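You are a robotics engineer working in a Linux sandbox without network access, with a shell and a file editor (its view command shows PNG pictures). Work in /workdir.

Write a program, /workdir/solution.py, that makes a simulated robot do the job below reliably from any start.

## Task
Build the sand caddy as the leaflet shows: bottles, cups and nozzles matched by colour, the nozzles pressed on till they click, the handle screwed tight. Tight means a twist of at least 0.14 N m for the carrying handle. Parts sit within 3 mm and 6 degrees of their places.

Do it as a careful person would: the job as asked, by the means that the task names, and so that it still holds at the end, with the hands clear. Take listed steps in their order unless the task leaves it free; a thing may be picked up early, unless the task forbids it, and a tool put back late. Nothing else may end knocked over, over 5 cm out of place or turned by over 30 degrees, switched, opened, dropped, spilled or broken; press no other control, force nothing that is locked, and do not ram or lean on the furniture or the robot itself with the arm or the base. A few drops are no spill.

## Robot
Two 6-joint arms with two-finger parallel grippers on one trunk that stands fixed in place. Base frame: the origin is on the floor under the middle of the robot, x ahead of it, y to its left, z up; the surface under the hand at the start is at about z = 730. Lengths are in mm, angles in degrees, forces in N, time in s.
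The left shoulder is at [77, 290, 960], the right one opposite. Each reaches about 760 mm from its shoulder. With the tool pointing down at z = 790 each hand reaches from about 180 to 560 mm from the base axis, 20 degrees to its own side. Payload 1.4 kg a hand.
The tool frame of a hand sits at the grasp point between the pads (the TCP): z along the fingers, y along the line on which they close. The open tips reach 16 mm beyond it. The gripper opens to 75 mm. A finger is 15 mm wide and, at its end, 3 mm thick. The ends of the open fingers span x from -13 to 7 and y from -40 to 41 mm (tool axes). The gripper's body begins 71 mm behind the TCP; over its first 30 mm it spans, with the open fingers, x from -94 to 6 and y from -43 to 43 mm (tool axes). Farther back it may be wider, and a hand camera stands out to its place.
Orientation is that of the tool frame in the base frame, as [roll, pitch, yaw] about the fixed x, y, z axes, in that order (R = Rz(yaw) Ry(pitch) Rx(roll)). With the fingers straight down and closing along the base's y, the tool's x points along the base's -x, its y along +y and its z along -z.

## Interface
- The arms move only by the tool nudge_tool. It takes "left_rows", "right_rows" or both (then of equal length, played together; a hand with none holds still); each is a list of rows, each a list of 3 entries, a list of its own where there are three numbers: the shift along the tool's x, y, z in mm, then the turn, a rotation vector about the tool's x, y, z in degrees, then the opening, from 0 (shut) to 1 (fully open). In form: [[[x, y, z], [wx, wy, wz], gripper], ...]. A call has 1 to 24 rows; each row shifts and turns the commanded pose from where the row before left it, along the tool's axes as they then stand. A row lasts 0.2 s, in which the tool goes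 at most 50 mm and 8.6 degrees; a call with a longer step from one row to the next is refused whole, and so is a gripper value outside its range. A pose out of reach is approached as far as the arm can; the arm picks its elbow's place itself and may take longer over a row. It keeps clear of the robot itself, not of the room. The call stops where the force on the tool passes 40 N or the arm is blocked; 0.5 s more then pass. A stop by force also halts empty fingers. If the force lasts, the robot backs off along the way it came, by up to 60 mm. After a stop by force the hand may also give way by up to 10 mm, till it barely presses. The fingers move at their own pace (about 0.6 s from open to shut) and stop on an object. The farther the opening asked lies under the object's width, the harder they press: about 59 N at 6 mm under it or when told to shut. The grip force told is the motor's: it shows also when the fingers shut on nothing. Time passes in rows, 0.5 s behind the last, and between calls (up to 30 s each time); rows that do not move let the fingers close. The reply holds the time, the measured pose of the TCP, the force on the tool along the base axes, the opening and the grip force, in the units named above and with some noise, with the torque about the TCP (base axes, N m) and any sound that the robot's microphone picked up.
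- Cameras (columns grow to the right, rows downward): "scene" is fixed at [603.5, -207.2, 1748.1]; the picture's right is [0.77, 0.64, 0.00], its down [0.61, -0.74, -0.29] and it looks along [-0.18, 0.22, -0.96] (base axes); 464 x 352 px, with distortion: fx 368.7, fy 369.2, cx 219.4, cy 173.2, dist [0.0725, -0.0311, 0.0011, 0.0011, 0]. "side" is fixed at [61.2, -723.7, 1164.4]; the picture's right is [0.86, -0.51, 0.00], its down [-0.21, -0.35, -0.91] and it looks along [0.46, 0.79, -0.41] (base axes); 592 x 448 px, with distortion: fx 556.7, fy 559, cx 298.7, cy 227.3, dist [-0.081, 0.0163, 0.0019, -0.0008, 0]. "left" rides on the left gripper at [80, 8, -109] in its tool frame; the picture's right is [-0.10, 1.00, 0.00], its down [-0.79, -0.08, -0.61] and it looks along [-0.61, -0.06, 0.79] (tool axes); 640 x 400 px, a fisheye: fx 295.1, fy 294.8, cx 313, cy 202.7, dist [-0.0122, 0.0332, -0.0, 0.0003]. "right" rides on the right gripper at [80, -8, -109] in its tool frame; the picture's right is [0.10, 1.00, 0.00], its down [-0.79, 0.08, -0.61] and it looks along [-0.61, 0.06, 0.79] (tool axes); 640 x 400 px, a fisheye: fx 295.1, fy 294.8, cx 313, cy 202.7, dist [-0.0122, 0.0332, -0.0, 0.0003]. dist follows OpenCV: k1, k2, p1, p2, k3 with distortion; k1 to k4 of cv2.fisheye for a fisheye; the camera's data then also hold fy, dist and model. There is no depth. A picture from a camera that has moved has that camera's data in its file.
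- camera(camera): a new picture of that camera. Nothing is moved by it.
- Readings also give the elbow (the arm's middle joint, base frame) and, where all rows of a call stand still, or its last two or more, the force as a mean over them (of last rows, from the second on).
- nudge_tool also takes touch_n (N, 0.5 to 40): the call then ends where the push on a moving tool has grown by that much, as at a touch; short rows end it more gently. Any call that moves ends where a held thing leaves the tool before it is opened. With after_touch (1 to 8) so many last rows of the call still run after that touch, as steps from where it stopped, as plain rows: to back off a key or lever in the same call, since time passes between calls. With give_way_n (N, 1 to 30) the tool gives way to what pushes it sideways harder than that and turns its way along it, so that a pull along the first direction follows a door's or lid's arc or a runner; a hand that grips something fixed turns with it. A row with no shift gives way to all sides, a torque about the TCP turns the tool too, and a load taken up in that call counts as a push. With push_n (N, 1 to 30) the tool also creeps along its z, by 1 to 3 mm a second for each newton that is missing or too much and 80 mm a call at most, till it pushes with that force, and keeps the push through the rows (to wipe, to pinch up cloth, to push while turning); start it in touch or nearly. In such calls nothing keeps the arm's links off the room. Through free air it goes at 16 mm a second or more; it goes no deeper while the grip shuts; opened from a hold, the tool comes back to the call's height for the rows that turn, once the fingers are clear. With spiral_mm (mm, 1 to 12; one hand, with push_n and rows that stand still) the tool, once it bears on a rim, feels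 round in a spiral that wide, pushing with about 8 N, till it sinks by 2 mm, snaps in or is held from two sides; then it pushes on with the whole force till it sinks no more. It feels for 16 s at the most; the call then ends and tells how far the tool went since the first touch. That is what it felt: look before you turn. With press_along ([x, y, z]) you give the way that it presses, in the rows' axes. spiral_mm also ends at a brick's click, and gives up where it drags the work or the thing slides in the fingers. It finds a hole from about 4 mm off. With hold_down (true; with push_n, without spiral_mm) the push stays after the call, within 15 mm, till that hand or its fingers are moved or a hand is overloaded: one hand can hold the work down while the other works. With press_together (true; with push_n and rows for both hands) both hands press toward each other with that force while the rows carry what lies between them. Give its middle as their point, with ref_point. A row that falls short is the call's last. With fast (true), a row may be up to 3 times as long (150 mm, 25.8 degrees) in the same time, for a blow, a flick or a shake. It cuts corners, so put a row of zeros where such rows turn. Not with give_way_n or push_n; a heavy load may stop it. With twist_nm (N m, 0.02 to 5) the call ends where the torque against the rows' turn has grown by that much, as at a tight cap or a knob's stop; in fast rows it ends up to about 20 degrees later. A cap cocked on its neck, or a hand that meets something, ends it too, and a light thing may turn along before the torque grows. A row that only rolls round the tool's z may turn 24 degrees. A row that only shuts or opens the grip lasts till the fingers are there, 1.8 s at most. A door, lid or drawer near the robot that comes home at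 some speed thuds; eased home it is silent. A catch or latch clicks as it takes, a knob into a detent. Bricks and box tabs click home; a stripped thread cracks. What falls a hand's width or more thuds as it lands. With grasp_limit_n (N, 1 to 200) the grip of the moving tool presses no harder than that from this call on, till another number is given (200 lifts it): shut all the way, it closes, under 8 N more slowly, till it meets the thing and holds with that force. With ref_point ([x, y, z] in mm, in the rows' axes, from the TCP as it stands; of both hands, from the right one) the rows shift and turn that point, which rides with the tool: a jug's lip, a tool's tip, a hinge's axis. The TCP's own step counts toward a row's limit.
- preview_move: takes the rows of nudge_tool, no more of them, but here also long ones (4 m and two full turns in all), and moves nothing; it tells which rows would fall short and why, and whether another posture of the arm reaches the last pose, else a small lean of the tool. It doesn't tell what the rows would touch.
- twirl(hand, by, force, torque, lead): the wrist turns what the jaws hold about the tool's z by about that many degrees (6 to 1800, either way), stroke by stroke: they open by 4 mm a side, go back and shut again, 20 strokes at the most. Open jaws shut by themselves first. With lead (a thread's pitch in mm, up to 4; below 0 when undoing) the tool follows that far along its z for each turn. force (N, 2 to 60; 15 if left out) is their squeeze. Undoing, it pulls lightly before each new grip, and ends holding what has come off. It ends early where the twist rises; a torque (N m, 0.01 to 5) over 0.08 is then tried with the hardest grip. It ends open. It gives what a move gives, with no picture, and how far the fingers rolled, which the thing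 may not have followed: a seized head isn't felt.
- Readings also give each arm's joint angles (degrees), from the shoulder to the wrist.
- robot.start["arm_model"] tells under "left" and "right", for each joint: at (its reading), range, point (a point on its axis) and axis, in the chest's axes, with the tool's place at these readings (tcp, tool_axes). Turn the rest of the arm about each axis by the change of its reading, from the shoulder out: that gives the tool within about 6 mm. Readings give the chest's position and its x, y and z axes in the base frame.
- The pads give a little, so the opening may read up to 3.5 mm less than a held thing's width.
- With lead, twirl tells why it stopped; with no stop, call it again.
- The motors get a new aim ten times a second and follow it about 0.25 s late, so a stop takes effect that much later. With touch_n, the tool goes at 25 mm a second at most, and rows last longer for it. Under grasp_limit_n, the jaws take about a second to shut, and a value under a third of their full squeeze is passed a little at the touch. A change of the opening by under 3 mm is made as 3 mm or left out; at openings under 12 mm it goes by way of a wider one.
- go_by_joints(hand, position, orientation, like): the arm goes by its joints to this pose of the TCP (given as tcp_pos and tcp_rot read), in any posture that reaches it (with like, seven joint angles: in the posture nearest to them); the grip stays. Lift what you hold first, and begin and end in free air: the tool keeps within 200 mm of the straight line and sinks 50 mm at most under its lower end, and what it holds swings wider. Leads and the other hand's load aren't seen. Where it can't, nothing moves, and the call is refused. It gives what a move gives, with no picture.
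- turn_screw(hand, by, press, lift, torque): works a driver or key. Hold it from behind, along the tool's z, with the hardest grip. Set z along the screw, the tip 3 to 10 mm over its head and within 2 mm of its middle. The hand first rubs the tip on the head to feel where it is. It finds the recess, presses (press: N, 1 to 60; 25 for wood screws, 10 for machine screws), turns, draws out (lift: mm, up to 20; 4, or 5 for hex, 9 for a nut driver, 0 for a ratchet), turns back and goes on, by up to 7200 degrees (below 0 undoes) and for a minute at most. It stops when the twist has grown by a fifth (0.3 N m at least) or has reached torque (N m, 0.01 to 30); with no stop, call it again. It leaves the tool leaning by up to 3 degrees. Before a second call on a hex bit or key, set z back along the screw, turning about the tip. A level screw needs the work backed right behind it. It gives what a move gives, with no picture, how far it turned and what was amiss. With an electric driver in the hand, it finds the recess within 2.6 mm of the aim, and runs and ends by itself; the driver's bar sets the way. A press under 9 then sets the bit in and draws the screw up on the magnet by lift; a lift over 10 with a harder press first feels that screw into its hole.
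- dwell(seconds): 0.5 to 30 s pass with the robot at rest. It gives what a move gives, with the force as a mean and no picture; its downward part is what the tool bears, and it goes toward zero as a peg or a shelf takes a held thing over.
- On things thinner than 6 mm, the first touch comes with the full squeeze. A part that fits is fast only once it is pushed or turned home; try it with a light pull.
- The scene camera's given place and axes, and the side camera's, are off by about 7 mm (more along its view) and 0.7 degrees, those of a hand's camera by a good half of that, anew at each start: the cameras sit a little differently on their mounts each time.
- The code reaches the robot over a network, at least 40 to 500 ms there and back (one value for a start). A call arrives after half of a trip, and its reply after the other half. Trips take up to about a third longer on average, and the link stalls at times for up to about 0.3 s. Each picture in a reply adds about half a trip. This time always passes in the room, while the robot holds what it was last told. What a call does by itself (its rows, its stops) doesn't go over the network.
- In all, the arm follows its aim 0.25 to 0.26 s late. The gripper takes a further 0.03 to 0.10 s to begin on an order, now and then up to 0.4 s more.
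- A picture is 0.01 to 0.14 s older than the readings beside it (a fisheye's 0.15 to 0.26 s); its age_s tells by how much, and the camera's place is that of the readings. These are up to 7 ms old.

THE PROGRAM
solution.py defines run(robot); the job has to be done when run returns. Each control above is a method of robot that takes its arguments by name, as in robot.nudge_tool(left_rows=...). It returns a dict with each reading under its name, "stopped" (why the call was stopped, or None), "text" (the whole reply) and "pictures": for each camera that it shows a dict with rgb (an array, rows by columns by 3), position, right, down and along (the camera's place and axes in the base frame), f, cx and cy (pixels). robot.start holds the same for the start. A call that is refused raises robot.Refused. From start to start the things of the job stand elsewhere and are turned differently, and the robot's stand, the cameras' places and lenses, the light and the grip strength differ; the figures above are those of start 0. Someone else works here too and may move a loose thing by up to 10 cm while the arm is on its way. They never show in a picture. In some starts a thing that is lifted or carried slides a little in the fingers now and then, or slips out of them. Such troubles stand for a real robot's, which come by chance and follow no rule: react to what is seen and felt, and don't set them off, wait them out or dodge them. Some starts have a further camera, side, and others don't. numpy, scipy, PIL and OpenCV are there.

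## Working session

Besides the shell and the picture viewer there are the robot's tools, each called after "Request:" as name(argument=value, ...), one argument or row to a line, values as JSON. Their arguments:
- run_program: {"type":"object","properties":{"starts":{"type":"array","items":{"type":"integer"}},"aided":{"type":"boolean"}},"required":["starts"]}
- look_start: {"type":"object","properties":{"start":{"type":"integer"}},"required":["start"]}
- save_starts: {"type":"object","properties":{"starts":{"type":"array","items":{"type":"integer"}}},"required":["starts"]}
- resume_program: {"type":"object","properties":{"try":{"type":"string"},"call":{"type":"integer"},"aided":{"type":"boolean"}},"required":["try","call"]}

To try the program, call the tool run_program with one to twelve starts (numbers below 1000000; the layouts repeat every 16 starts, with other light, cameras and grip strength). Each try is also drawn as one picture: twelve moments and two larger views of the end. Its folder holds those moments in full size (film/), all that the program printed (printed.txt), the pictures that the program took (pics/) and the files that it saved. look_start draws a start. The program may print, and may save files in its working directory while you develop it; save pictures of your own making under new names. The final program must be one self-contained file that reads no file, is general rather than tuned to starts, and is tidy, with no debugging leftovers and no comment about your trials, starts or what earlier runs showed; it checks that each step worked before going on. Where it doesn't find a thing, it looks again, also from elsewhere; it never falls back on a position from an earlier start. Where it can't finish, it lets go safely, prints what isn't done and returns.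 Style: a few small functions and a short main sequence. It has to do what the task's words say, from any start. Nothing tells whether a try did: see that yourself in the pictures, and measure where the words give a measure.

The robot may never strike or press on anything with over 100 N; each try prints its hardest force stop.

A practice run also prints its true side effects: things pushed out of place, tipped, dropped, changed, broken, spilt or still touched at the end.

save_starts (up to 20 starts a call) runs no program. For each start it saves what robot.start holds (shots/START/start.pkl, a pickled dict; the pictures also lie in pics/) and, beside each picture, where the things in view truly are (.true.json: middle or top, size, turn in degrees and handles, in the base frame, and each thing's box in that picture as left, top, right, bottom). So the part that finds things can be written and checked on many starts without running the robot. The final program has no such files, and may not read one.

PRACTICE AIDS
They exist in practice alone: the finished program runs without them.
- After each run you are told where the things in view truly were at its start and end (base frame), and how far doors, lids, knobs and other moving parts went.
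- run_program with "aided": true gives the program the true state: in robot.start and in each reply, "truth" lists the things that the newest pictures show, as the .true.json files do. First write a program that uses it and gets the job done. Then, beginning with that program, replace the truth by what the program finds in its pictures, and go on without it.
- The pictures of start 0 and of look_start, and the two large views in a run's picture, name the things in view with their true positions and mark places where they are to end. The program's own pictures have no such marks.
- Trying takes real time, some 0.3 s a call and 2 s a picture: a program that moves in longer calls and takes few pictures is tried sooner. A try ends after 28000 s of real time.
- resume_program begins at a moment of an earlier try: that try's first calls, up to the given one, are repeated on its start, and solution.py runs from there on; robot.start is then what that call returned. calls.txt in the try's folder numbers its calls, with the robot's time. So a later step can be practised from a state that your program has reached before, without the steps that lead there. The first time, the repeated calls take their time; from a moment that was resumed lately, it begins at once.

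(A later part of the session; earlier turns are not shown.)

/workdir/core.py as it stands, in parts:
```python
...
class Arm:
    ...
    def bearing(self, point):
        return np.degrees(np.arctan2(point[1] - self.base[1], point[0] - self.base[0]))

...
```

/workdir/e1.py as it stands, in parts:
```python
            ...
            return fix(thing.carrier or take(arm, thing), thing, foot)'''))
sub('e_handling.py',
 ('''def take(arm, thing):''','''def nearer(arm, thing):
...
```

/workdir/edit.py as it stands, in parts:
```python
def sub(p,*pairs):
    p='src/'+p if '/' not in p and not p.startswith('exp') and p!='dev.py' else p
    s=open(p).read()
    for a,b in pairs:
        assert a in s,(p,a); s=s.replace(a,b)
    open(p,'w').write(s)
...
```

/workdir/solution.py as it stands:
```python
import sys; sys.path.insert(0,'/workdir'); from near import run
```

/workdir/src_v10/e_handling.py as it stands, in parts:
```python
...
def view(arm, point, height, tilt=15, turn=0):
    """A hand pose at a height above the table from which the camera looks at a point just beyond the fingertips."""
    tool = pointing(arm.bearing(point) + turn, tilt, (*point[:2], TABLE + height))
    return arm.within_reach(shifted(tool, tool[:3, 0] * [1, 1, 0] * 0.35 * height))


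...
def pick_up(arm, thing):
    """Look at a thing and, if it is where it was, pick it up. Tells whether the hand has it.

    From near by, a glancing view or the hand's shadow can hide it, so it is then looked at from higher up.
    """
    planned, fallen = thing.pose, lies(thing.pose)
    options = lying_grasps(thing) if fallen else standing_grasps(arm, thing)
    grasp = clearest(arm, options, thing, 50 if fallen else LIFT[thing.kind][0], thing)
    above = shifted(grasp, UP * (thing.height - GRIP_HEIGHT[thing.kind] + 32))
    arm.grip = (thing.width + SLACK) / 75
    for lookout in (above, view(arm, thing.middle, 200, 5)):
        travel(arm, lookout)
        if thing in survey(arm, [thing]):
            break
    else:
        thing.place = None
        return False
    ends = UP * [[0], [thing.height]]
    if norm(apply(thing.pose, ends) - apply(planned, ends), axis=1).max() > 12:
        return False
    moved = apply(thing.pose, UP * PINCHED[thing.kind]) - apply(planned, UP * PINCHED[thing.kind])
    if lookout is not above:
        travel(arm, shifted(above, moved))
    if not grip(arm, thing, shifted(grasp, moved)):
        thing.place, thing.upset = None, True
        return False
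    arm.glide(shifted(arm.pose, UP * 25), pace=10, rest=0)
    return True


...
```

Request:
run_program(
  starts=[158,9006,9022,9038,9002,9018],
  aided=true,
)

```text
start 158: the program ran to its end; ended at 319 s after 177 calls; force stops 0; side effects: none; picture: runs/067_start158/film.png
truly, at the start (base frame, mm): caddy foot middle [449.0, -41.0, 747.0], turned 151.0 degrees; red sand bottle middle [503.0, 157.0, 772.0], turned -140.0 degrees; yellow sand bottle middle [505.0, 345.0, 772.0], turned -65.0 degrees; green sand bottle middle [506.0, 251.0, 772.0], turned -90.0 degrees; blue sand bottle middle [227.0, 301.0, 768.0], turned -118.0 degrees; purple sand bottle middle [420.0, 206.0, 772.0], turned -65.0 degrees; red nozzle middle [489.0, -320.0, 749.0], turned -88.0 degrees; yellow nozzle middle [406.0, -410.0, 749.0], turned -88.0 degrees; green nozzle middle [401.0, -240.0, 749.0], turned -88.0 degrees; blue nozzle middle [405.0, -324.0, 749.0], turned -88.0 degrees; purple nozzle middle [483.0, -235.0, 749.0], turned -88.0 degrees; carrying handle middle [492.0, -415.0, 812.0], turned -88.0 degrees; nozzle tray middle [449.0, -327.0, 738.0], turned -88.0 degrees; bottle tray middle [464.0, 252.0, 737.0], turned -90.0 degrees; teal t-shirt middle [701.0, 345.0, 762.0], its own corners (two of the hem, then the upper outer ends) [[622.0, 340.0, 731.0], [694.0, 349.0, 731.0], [750.0, 247.0, 731.0], [646.0, 422.0, 731.0]], the middle of its top edge [785.0, 323.0, 735.0], 20% lying open
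truly, at the end (base frame, mm): caddy foot middle [317.0, -31.0, 747.0], turned 153.0 degrees; red sand bottle middle [503.0, 157.0, 772.0], turned -140.0 degrees; yellow sand bottle middle [505.0, 345.0, 772.0], turned -65.0 degrees; green sand bottle middle [506.0, 251.0, 772.0], turned -90.0 degrees; blue sand bottle middle [326.0, -86.0, 782.0], turned -97.0 degrees; purple sand bottle middle [420.0, 206.0, 772.0], turned -65.0 degrees; red nozzle middle [489.0, -320.0, 749.0], turned -88.0 degrees; yellow nozzle middle [406.0, -410.0, 749.0], turned -88.0 degrees; green nozzle middle [401.0, -240.0, 749.0], turned -88.0 degrees; blue nozzle middle [405.0, -324.0, 749.0], turned -88.0 degrees; purple nozzle middle [483.0, -235.0, 749.0], turned -88.0 degrees; carrying handle middle [492.0, -415.0, 812.0], turned -88.0 degrees; nozzle tray middle [449.0, -327.0, 738.0], turned -88.0 degrees; caddy leaflet middle [695.0, -20.0, 863.0], turned -88.0 degrees; bottle tray middle [464.0, 252.0, 737.0], turned -90.0 degrees; batik mat middle [680.0, -342.0, 754.0], its own corners [[761.0, -301.0, 731.0], [679.0, -440.0, 733.0], [738.0, -390.0, 754.0], [622.0, -274.0, 731.0]], 22% lying open
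ended at green bottle

start 9006: the program ran to its end; ended at 331 s after 211 calls; force stops 0; side effects: none; picture: runs/067_start9006/film.png
truly, at the start (base frame, mm): caddy foot middle [449.0, -41.0, 747.0], turned 151.0 degrees; red sand bottle middle [503.0, 157.0, 772.0], turned -140.0 degrees; yellow sand bottle middle [505.0, 345.0, 772.0], turned -65.0 degrees; green sand bottle middle [506.0, 251.0, 772.0], turned -90.0 degrees; blue sand bottle middle [227.0, 301.0, 768.0], turned -118.0 degrees; purple sand bottle middle [420.0, 206.0, 772.0], turned -65.0 degrees; red nozzle middle [489.0, -320.0, 749.0], turned -88.0 degrees; yellow nozzle middle [406.0, -410.0, 749.0], turned -88.0 degrees; green nozzle middle [401.0, -240.0, 749.0], turned -88.0 degrees; blue nozzle middle [405.0, -324.0, 749.0], turned -88.0 degrees; purple nozzle middle [483.0, -235.0, 749.0], turned -88.0 degrees; carrying handle middle [492.0, -415.0, 812.0], turned -88.0 degrees; bottle tray middle [464.0, 252.0, 737.0], turned -90.0 degrees; nozzle tray middle [449.0, -327.0, 738.0], turned -88.0 degrees; caddy leaflet middle [695.0, -20.0, 863.0], turned -88.0 degrees
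truly, at the end (base frame, mm): caddy foot middle [321.0, -29.0, 747.0], turned 157.0 degrees; red sand bottle middle [503.0, 157.0, 772.0], turned -140.0 degrees; yellow sand bottle middle [505.0, 345.0, 772.0], turned -65.0 degrees; green sand bottle middle [506.0, 251.0, 772.0], turned -90.0 degrees; blue sand bottle middle [333.0, -84.0, 782.0], turned -96.0 degrees; purple sand bottle middle [420.0, 206.0, 772.0], turned -65.0 degrees; red nozzle middle [489.0, -320.0, 749.0], turned -88.0 degrees; yellow nozzle middle [406.0, -410.0, 749.0], turned -88.0 degrees; green nozzle middle [401.0, -240.0, 749.0], turned -88.0 degrees; blue nozzle middle [405.0, -324.0, 749.0], turned -88.0 degrees; purple nozzle middle [483.0, -235.0, 749.0], turned -88.0 degrees; carrying handle middle [492.0, -415.0, 812.0], turned -88.0 degrees; nozzle tray middle [449.0, -327.0, 738.0], turned -88.0 degrees; caddy leaflet middle [695.0, -20.0, 863.0], turned -88.0 degrees; bottle tray middle [464.0, 252.0, 737.0], turned -90.0 degrees; batik mat middle [680.0, -342.0, 754.0], its own corners [[761.0, -301.0, 731.0], [679.0, -440.0, 733.0], [738.0, -390.0, 754.0], [622.0, -274.0, 731.0]], 22% lying open
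ended at green bottle

start 9022: the program ran to its end; ended at 254 s after 166 calls; force stops 0; side effects: none; picture: runs/067_start9022/film.png
truly, at the start (base frame, mm): caddy foot middle [449.0, -41.0, 747.0], turned 151.0 degrees; red sand bottle middle [503.0, 157.0, 772.0], turned -140.0 degrees; yellow sand bottle middle [505.0, 345.0, 772.0], turned -65.0 degrees; green sand bottle middle [506.0, 251.0, 772.0], turned -90.0 degrees; blue sand bottle middle [227.0, 301.0, 768.0], turned -118.0 degrees; purple sand bottle middle [420.0, 206.0, 772.0], turned -65.0 degrees; red nozzle middle [489.0, -320.0, 749.0], turned -88.0 degrees; yellow nozzle middle [406.0, -410.0, 749.0], turned -88.0 degrees; green nozzle middle [401.0, -240.0, 749.0], turned -88.0 degrees; blue nozzle middle [405.0, -324.0, 749.0], turned -88.0 degrees; purple nozzle middle [483.0, -235.0, 749.0], turned -88.0 degrees; carrying handle middle [492.0, -415.0, 812.0], turned -88.0 degrees; nozzle tray middle [449.0, -327.0, 738.0], turned -88.0 degrees; bottle tray middle [464.0, 252.0, 737.0], turned -90.0 degrees; batik mat middle [680.0, -342.0, 754.0], its own corners [[761.0, -301.0, 731.0], [679.0, -440.0, 733.0], [738.0, -390.0, 754.0], [622.0, -274.0, 731.0]], 22% lying open; caddy leaflet middle [695.0, -20.0, 863.0], turned -88.0 degrees
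truly, at the end (base frame, mm): caddy foot middle [320.0, -28.0, 747.0], turned 157.0 degrees; red sand bottle middle [503.0, 157.0, 772.0], turned -140.0 degrees; yellow sand bottle middle [505.0, 345.0, 772.0], turned -65.0 degrees; green sand bottle middle [506.0, 251.0, 772.0], turned -90.0 degrees; blue sand bottle middle [332.0, -82.0, 782.0], turned -96.0 degrees; purple sand bottle middle [420.0, 206.0, 772.0], turned -65.0 degrees; red nozzle middle [489.0, -320.0, 749.0], turned -88.0 degrees; yellow nozzle middle [406.0, -410.0, 749.0], turned -88.0 degrees; green nozzle middle [401.0, -240.0, 749.0], turned -88.0 degrees; blue nozzle middle [405.0, -324.0, 749.0], turned -88.0 degrees; purple nozzle middle [483.0, -235.0, 749.0], turned -88.0 degrees; carrying handle middle [492.0, -415.0, 812.0], turned -88.0 degrees; nozzle tray middle [449.0, -327.0, 738.0], turned -88.0 degrees; caddy leaflet middle [695.0, -20.0, 863.0], turned -88.0 degrees; bottle tray middle [464.0, 252.0, 737.0], turned -90.0 degrees; batik mat middle [680.0, -342.0, 754.0], its own corners [[761.0, -301.0, 731.0], [679.0, -440.0, 733.0], [738.0, -390.0, 754.0], [622.0, -274.0, 731.0]], 22% lying open
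ended at green bottle

start 9038: the program ran to its end; ended at 213 s after 151 calls; force stops 0; side effects: none; picture: runs/067_start9038/film.png
truly, at the start (base frame, mm): caddy foot middle [449.0, -41.0, 747.0], turned 151.0 degrees; red sand bottle middle [503.0, 157.0, 772.0], turned -140.0 degrees; yellow sand bottle middle [505.0, 345.0, 772.0], turned -65.0 degrees; green sand bottle middle [506.0, 251.0, 772.0], turned -90.0 degrees; blue sand bottle middle [227.0, 301.0, 768.0], turned -118.0 degrees; purple sand bottle middle [420.0, 206.0, 772.0], turned -65.0 degrees; red nozzle middle [489.0, -320.0, 749.0], turned -88.0 degrees; yellow nozzle middle [406.0, -410.0, 749.0], turned -88.0 degrees; green nozzle middle [401.0, -240.0, 749.0], turned -88.0 degrees; blue nozzle middle [405.0, -324.0, 749.0], turned -88.0 degrees; purple nozzle middle [483.0, -235.0, 749.0], turned -88.0 degrees; carrying handle middle [492.0, -415.0, 812.0], turned -88.0 degrees; bottle tray middle [464.0, 252.0, 737.0], turned -90.0 degrees; nozzle tray middle [449.0, -327.0, 738.0], turned -88.0 degrees; caddy leaflet middle [695.0, -20.0, 863.0], turned -88.0 degrees
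truly, at the end (base frame, mm): caddy foot middle [316.0, -8.0, 747.0], turned 148.0 degrees; red sand bottle middle [503.0, 157.0, 772.0], turned -140.0 degrees; yellow sand bottle middle [505.0, 345.0, 772.0], turned -65.0 degrees; green sand bottle middle [506.0, 251.0, 772.0], turned -90.0 degrees; blue sand bottle middle [320.0, -65.0, 782.0], turned 105.0 degrees; purple sand bottle middle [420.0, 206.0, 772.0], turned -65.0 degrees; red nozzle middle [489.0, -320.0, 749.0], turned -88.0 degrees; yellow nozzle middle [406.0, -410.0, 749.0], turned -88.0 degrees; green nozzle middle [401.0, -240.0, 749.0], turned -88.0 degrees; blue nozzle middle [405.0, -324.0, 749.0], turned -88.0 degrees; purple nozzle middle [483.0, -235.0, 749.0], turned -88.0 degrees; carrying handle middle [492.0, -415.0, 812.0], turned -88.0 degrees; nozzle tray middle [449.0, -327.0, 738.0], turned -88.0 degrees; bottle tray middle [464.0, 252.0, 737.0], turned -90.0 degrees; caddy leaflet middle [695.0, -20.0, 863.0], turned -88.0 degrees; batik mat middle [680.0, -342.0, 754.0], its own corners [[761.0, -301.0, 731.0], [679.0, -440.0, 733.0], [738.0, -390.0, 754.0], [622.0, -274.0, 731.0]], 22% lying open
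ended at green bottle

start 9002: the program ran to its end; ended at 283 s after 193 calls; force stops 0; side effects: none; picture: runs/067_start9002/film.png
truly, at the start (base frame, mm): caddy foot middle [482.0, 63.0, 747.0], turned -88.0 degrees; red sand bottle middle [502.0, 217.0, 772.0], turned -141.0 degrees; yellow sand bottle middle [505.0, 404.0, 772.0], turned -66.0 degrees; green sand bottle middle [505.0, 310.0, 772.0], turned -91.0 degrees; blue sand bottle middle [223.0, 341.0, 768.0], turned 93.0 degrees; purple sand bottle middle [418.0, 266.0, 772.0], turned -66.0 degrees; red nozzle middle [500.0, -277.0, 749.0], turned -94.0 degrees; yellow nozzle middle [408.0, -358.0, 749.0], turned -94.0 degrees; green nozzle middle [420.0, -188.0, 749.0], turned -94.0 degrees; blue nozzle middle [416.0, -272.0, 749.0], turned -94.0 degrees; purple nozzle middle [503.0, -192.0, 749.0], turned -94.0 degrees; carrying handle middle [494.0, -371.0, 812.0], turned -94.0 degrees; nozzle tray middle [460.0, -279.0, 738.0], turned -94.0 degrees; bottle tray middle [463.0, 311.0, 737.0], turned -91.0 degrees
truly, at the end (base frame, mm): caddy foot middle [315.0, 31.0, 747.0], turned -85.0 degrees; red sand bottle middle [502.0, 217.0, 772.0], turned -141.0 degrees; yellow sand bottle middle [505.0, 404.0, 772.0], turned -66.0 degrees; green sand bottle middle [505.0, 310.0, 772.0], turned -91.0 degrees; blue sand bottle middle [356.0, 69.0, 782.0], turned 82.0 degrees; purple sand bottle middle [418.0, 266.0, 772.0], turned -66.0 degrees; red nozzle middle [500.0, -277.0, 749.0], turned -94.0 degrees; yellow nozzle middle [408.0, -358.0, 749.0], turned -94.0 degrees; green nozzle middle [420.0, -188.0, 749.0], turned -94.0 degrees; blue nozzle middle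 [416.0, -272.0, 749.0], turned -94.0 degrees; purple nozzle middle [503.0, -192.0, 749.0], turned -94.0 degrees; carrying handle middle [494.0, -371.0, 812.0], turned -94.0 degrees; nozzle tray middle [460.0, -279.0, 738.0], turned -94.0 degrees; bottle tray middle [463.0, 311.0, 737.0], turned -91.0 degrees; caddy leaflet middle [730.0, 31.0, 863.0], turned -91.0 degrees; batik mat middle [681.0, -292.0, 754.0], its own corners [[761.0, -251.0, 731.0], [679.0, -390.0, 733.0], [738.0, -340.0, 754.0], [622.0, -224.0, 731.0]], 22% lying open
Trying again: the blue bottle could not be brought to its place
ended at green bottle

start 9018: the program ran to its end; ended at 233 s after 169 calls; force stops 0; side effects: none; picture: runs/067_start9018/film.png
truly, at the start (base frame, mm): caddy foot middle [482.0, 63.0, 747.0], turned -88.0 degrees; red sand bottle middle [502.0, 217.0, 772.0], turned -141.0 degrees; yellow sand bottle middle [505.0, 404.0, 772.0], turned -66.0 degrees; green sand bottle middle [505.0, 310.0, 772.0], turned -91.0 degrees; blue sand bottle middle [223.0, 341.0, 768.0], turned 93.0 degrees; purple sand bottle middle [418.0, 266.0, 772.0], turned -66.0 degrees; red nozzle middle [500.0, -277.0, 749.0], turned -94.0 degrees; yellow nozzle middle [408.0, -358.0, 749.0], turned -94.0 degrees; green nozzle middle [420.0, -188.0, 749.0], turned -94.0 degrees; blue nozzle middle [416.0, -272.0, 749.0], turned -94.0 degrees; purple nozzle middle [503.0, -192.0, 749.0], turned -94.0 degrees; carrying handle middle [494.0, -371.0, 812.0], turned -94.0 degrees; bottle tray middle [463.0, 311.0, 737.0], turned -91.0 degrees; nozzle tray middle [460.0, -279.0, 738.0], turned -94.0 degrees; teal t-shirt middle [701.0, 395.0, 762.0], its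 own corners (two of the hem, then the upper outer ends) [[622.0, 390.0, 731.0], [694.0, 399.0, 731.0], [750.0, 297.0, 731.0], [646.0, 472.0, 731.0]], the middle of its top edge [785.0, 373.0, 735.0], 20% lying open
truly, at the end (base frame, mm): caddy foot middle [317.0, 30.0, 747.0], turned -84.0 degrees; red sand bottle middle [502.0, 217.0, 772.0], turned -141.0 degrees; yellow sand bottle middle [505.0, 404.0, 772.0], turned -66.0 degrees; green sand bottle middle [505.0, 310.0, 772.0], turned -91.0 degrees; blue sand bottle middle [359.0, 68.0, 782.0], turned 22.0 degrees; purple sand bottle middle [418.0, 266.0, 772.0], turned -66.0 degrees; red nozzle middle [500.0, -277.0, 749.0], turned -94.0 degrees; yellow nozzle middle [408.0, -358.0, 749.0], turned -94.0 degrees; green nozzle middle [420.0, -188.0, 749.0], turned -94.0 degrees; blue nozzle middle [416.0, -272.0, 749.0], turned -94.0 degrees; purple nozzle middle [503.0, -192.0, 749.0], turned -94.0 degrees; carrying handle middle [494.0, -371.0, 812.0], turned -94.0 degrees; nozzle tray middle [460.0, -279.0, 738.0], turned -94.0 degrees; bottle tray middle [463.0, 311.0, 737.0], turned -91.0 degrees; caddy leaflet middle [730.0, 31.0, 863.0], turned -91.0 degrees; batik mat middle [681.0, -292.0, 754.0], its own corners [[761.0, -251.0, 731.0], [679.0, -390.0, 733.0], [738.0, -340.0, 754.0], [622.0, -224.0, 731.0]], 22% lying open
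ended at green bottle
```

```bash
cd /workdir && cp core_v10.py solution.py; for d in runs/067_*; do echo $d; grep "^NEAR" $d/dev.txt | cut -c1-100; grep "pick_up ->" $d/dev.txt | sed 's/est.*tool/tool/' | cut -c1-80; grep -c ^LOWER $d/dev.txt; grep "fit .*blue bottle:.*foot" $d/dev.txt | awk '{print $6,$7}' | tr '\n' ';'; echo; done
```

```text
runs/067_start158
NEAR tilt 12.000000000000028 toward 1.0
NEAR above score 0.05 support 4 at [241.35 311.91 731.76] call 109
NEAR high score 0.03 support 2 at [241.32 312.28 731.76] call 112
NEAR aside score 0.48 support 34 at [240.2  312.85 731.7 ] call 115
NEAR aside0 score 0.58 support 43 at [239.44 311.89 731.62] call 118
   pick_up -> False call 125 tool 4 5
   pick_up -> True call 151 tool 4 12
2
bottle:0.51 foot:0.95;bottle:0.66 foot:0.91;bottle:0.61 foot:0.93;
runs/067_start9002
NEAR tilt 12.000000000000028 toward 1.0
NEAR above score 0.43 support 38 at [232.66 345.75 731.68] call 112
NEAR high score 0.41 support 28 at [233.62 345.92 731.83] call 115
NEAR aside score 0.58 support 41 at [235.12 344.64 731.86] call 118
NEAR aside0 score 0.62 support 45 at [234.48 343.44 731.8 ] call 121
   pick_up -> True call 130 tool 14 11
   pick_up -> True call 168 tool -69 12
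2
bottle:0.39 foot:0.90;bottle:0.39 foot:0.88;bottle:0.40 foot:0.88;bottle:0.91 foot:0.91;bottle:0.87 foot:0.93;bottle:0.46 foot:0.90;
runs/067_start9006
NEAR tilt 12.000000000000028 toward 1.0
NEAR above score 0.08 support 7 at [241.68 312.35 732.02] call 121
NEAR high score 0.06 support 4 at [241.83 313.08 732.02] call 124
NEAR aside score 0.54 support 38 at [240.27 313.18 731.93] call 127
NEAR aside0 score 0.58 support 44 at [239.77 312.47 731.89] call 130
   pick_up -> False call 137 tool 4 5
   pick_up -> False call 162 tool 4 5
   pick_up -> True call 189 tool 4 11
2
bottle:0.57 foot:0.94;bottle:0.71 foot:0.94;bottle:0.67 foot:0.91;
runs/067_start9018
NEAR tilt 12.000000000000028 toward 1.0
NEAR above score 0.49 support 41 at [233.42 344.91 731.26] call 115
NEAR high score 0.43 support 29 at [234.26 345.4  731.45] call 118
NEAR aside score 0.49 support 35 at [235.64 344.01 731.48] call 121
NEAR aside0 score 0.60 support 43 at [234.51 343.37 731.42] call 124
   pick_up -> True call 138 tool 14 12
3
bottle:0.25 foot:0.88;bottle:0.49 foot:0.82;bottle:0.77 foot:0.88;
runs/067_start9022
NEAR tilt 12.000000000000028 toward 1.0
NEAR above score 0.51 support 43 at [236.21 313.45 731.39] call 116
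NEAR high score 0.41 support 29 at [237.36 313.67 731.59] call 119
NEAR aside score 0.54 support 39 at [238.78 311.97 731.63] call 122
NEAR aside0 score 0.57 support 42 at [237.99 311.09 731.6 ] call 125
   pick_up -> True call 134 tool 3 11
3
bottle:0.50 foot:0.92;bottle:0.61 foot:0.90;bottle:0.67 foot:0.91;
runs/067_start9038
NEAR tilt 12.000000000000028 toward 1.0
NEAR above score 0.50 support 43 at [237.87 312.71 731.66] call 102
NEAR high score 0.43 support 29 at [239.27 312.95 731.87] call 105
NEAR aside score 0.60 support 43 at [241.38 311.21 731.94] call 108
NEAR aside0 score 0.59 support 44 at [240.23 310.14 731.91] call 111
   pick_up -> True call 120 tool 3 11
3
bottle:0.45 foot:0.86;bottle:0.55 foot:0.85;bottle:0.50 foot:0.85;
```

```bash
cd /workdir && python3 - <<'E'
from edit import *
sub('e_handling.py',
("""    From near by, a glancing view or the hand's shadow can hide it, so it is then looked at from higher up.
""","""    A steep or glancing view from near by may show too little of its colour: it is then looked at from aside and from higher up.
"""),
("""    for lookout in (above, view(arm, thing.middle, 200, 5)):
""","""    aside = thing.middle - (0, 0.4 * arm.base[1], 0)
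    for lookout in (above, view(arm, aside, 200, 5, -arm.bearing(aside)), view(arm, thing.middle, 200, 5)):
"""))
E
python3 build.py; diff core_v10.py core.py; awk 'length>140' core.py | wc -l; python3 -c "import core" && cp core.py core_v11.py && cp core.py solution.py
```

```text
1019c1019
<     From near by, a glancing view or the hand's shadow can hide it, so it is then looked at from higher up.
---
>     A steep or glancing view from near by may show too little of its colour: it is then looked at from aside and from higher up.
1026c1026,1027
<     for lookout in (above, view(arm, thing.middle, 200, 5)):
---
>     aside = thing.middle - (0, 0.4 * arm.base[1], 0)
>     for lookout in (above, view(arm, aside, 200, 5, -arm.bearing(aside)), view(arm, thing.middle, 200, 5)):
0
```

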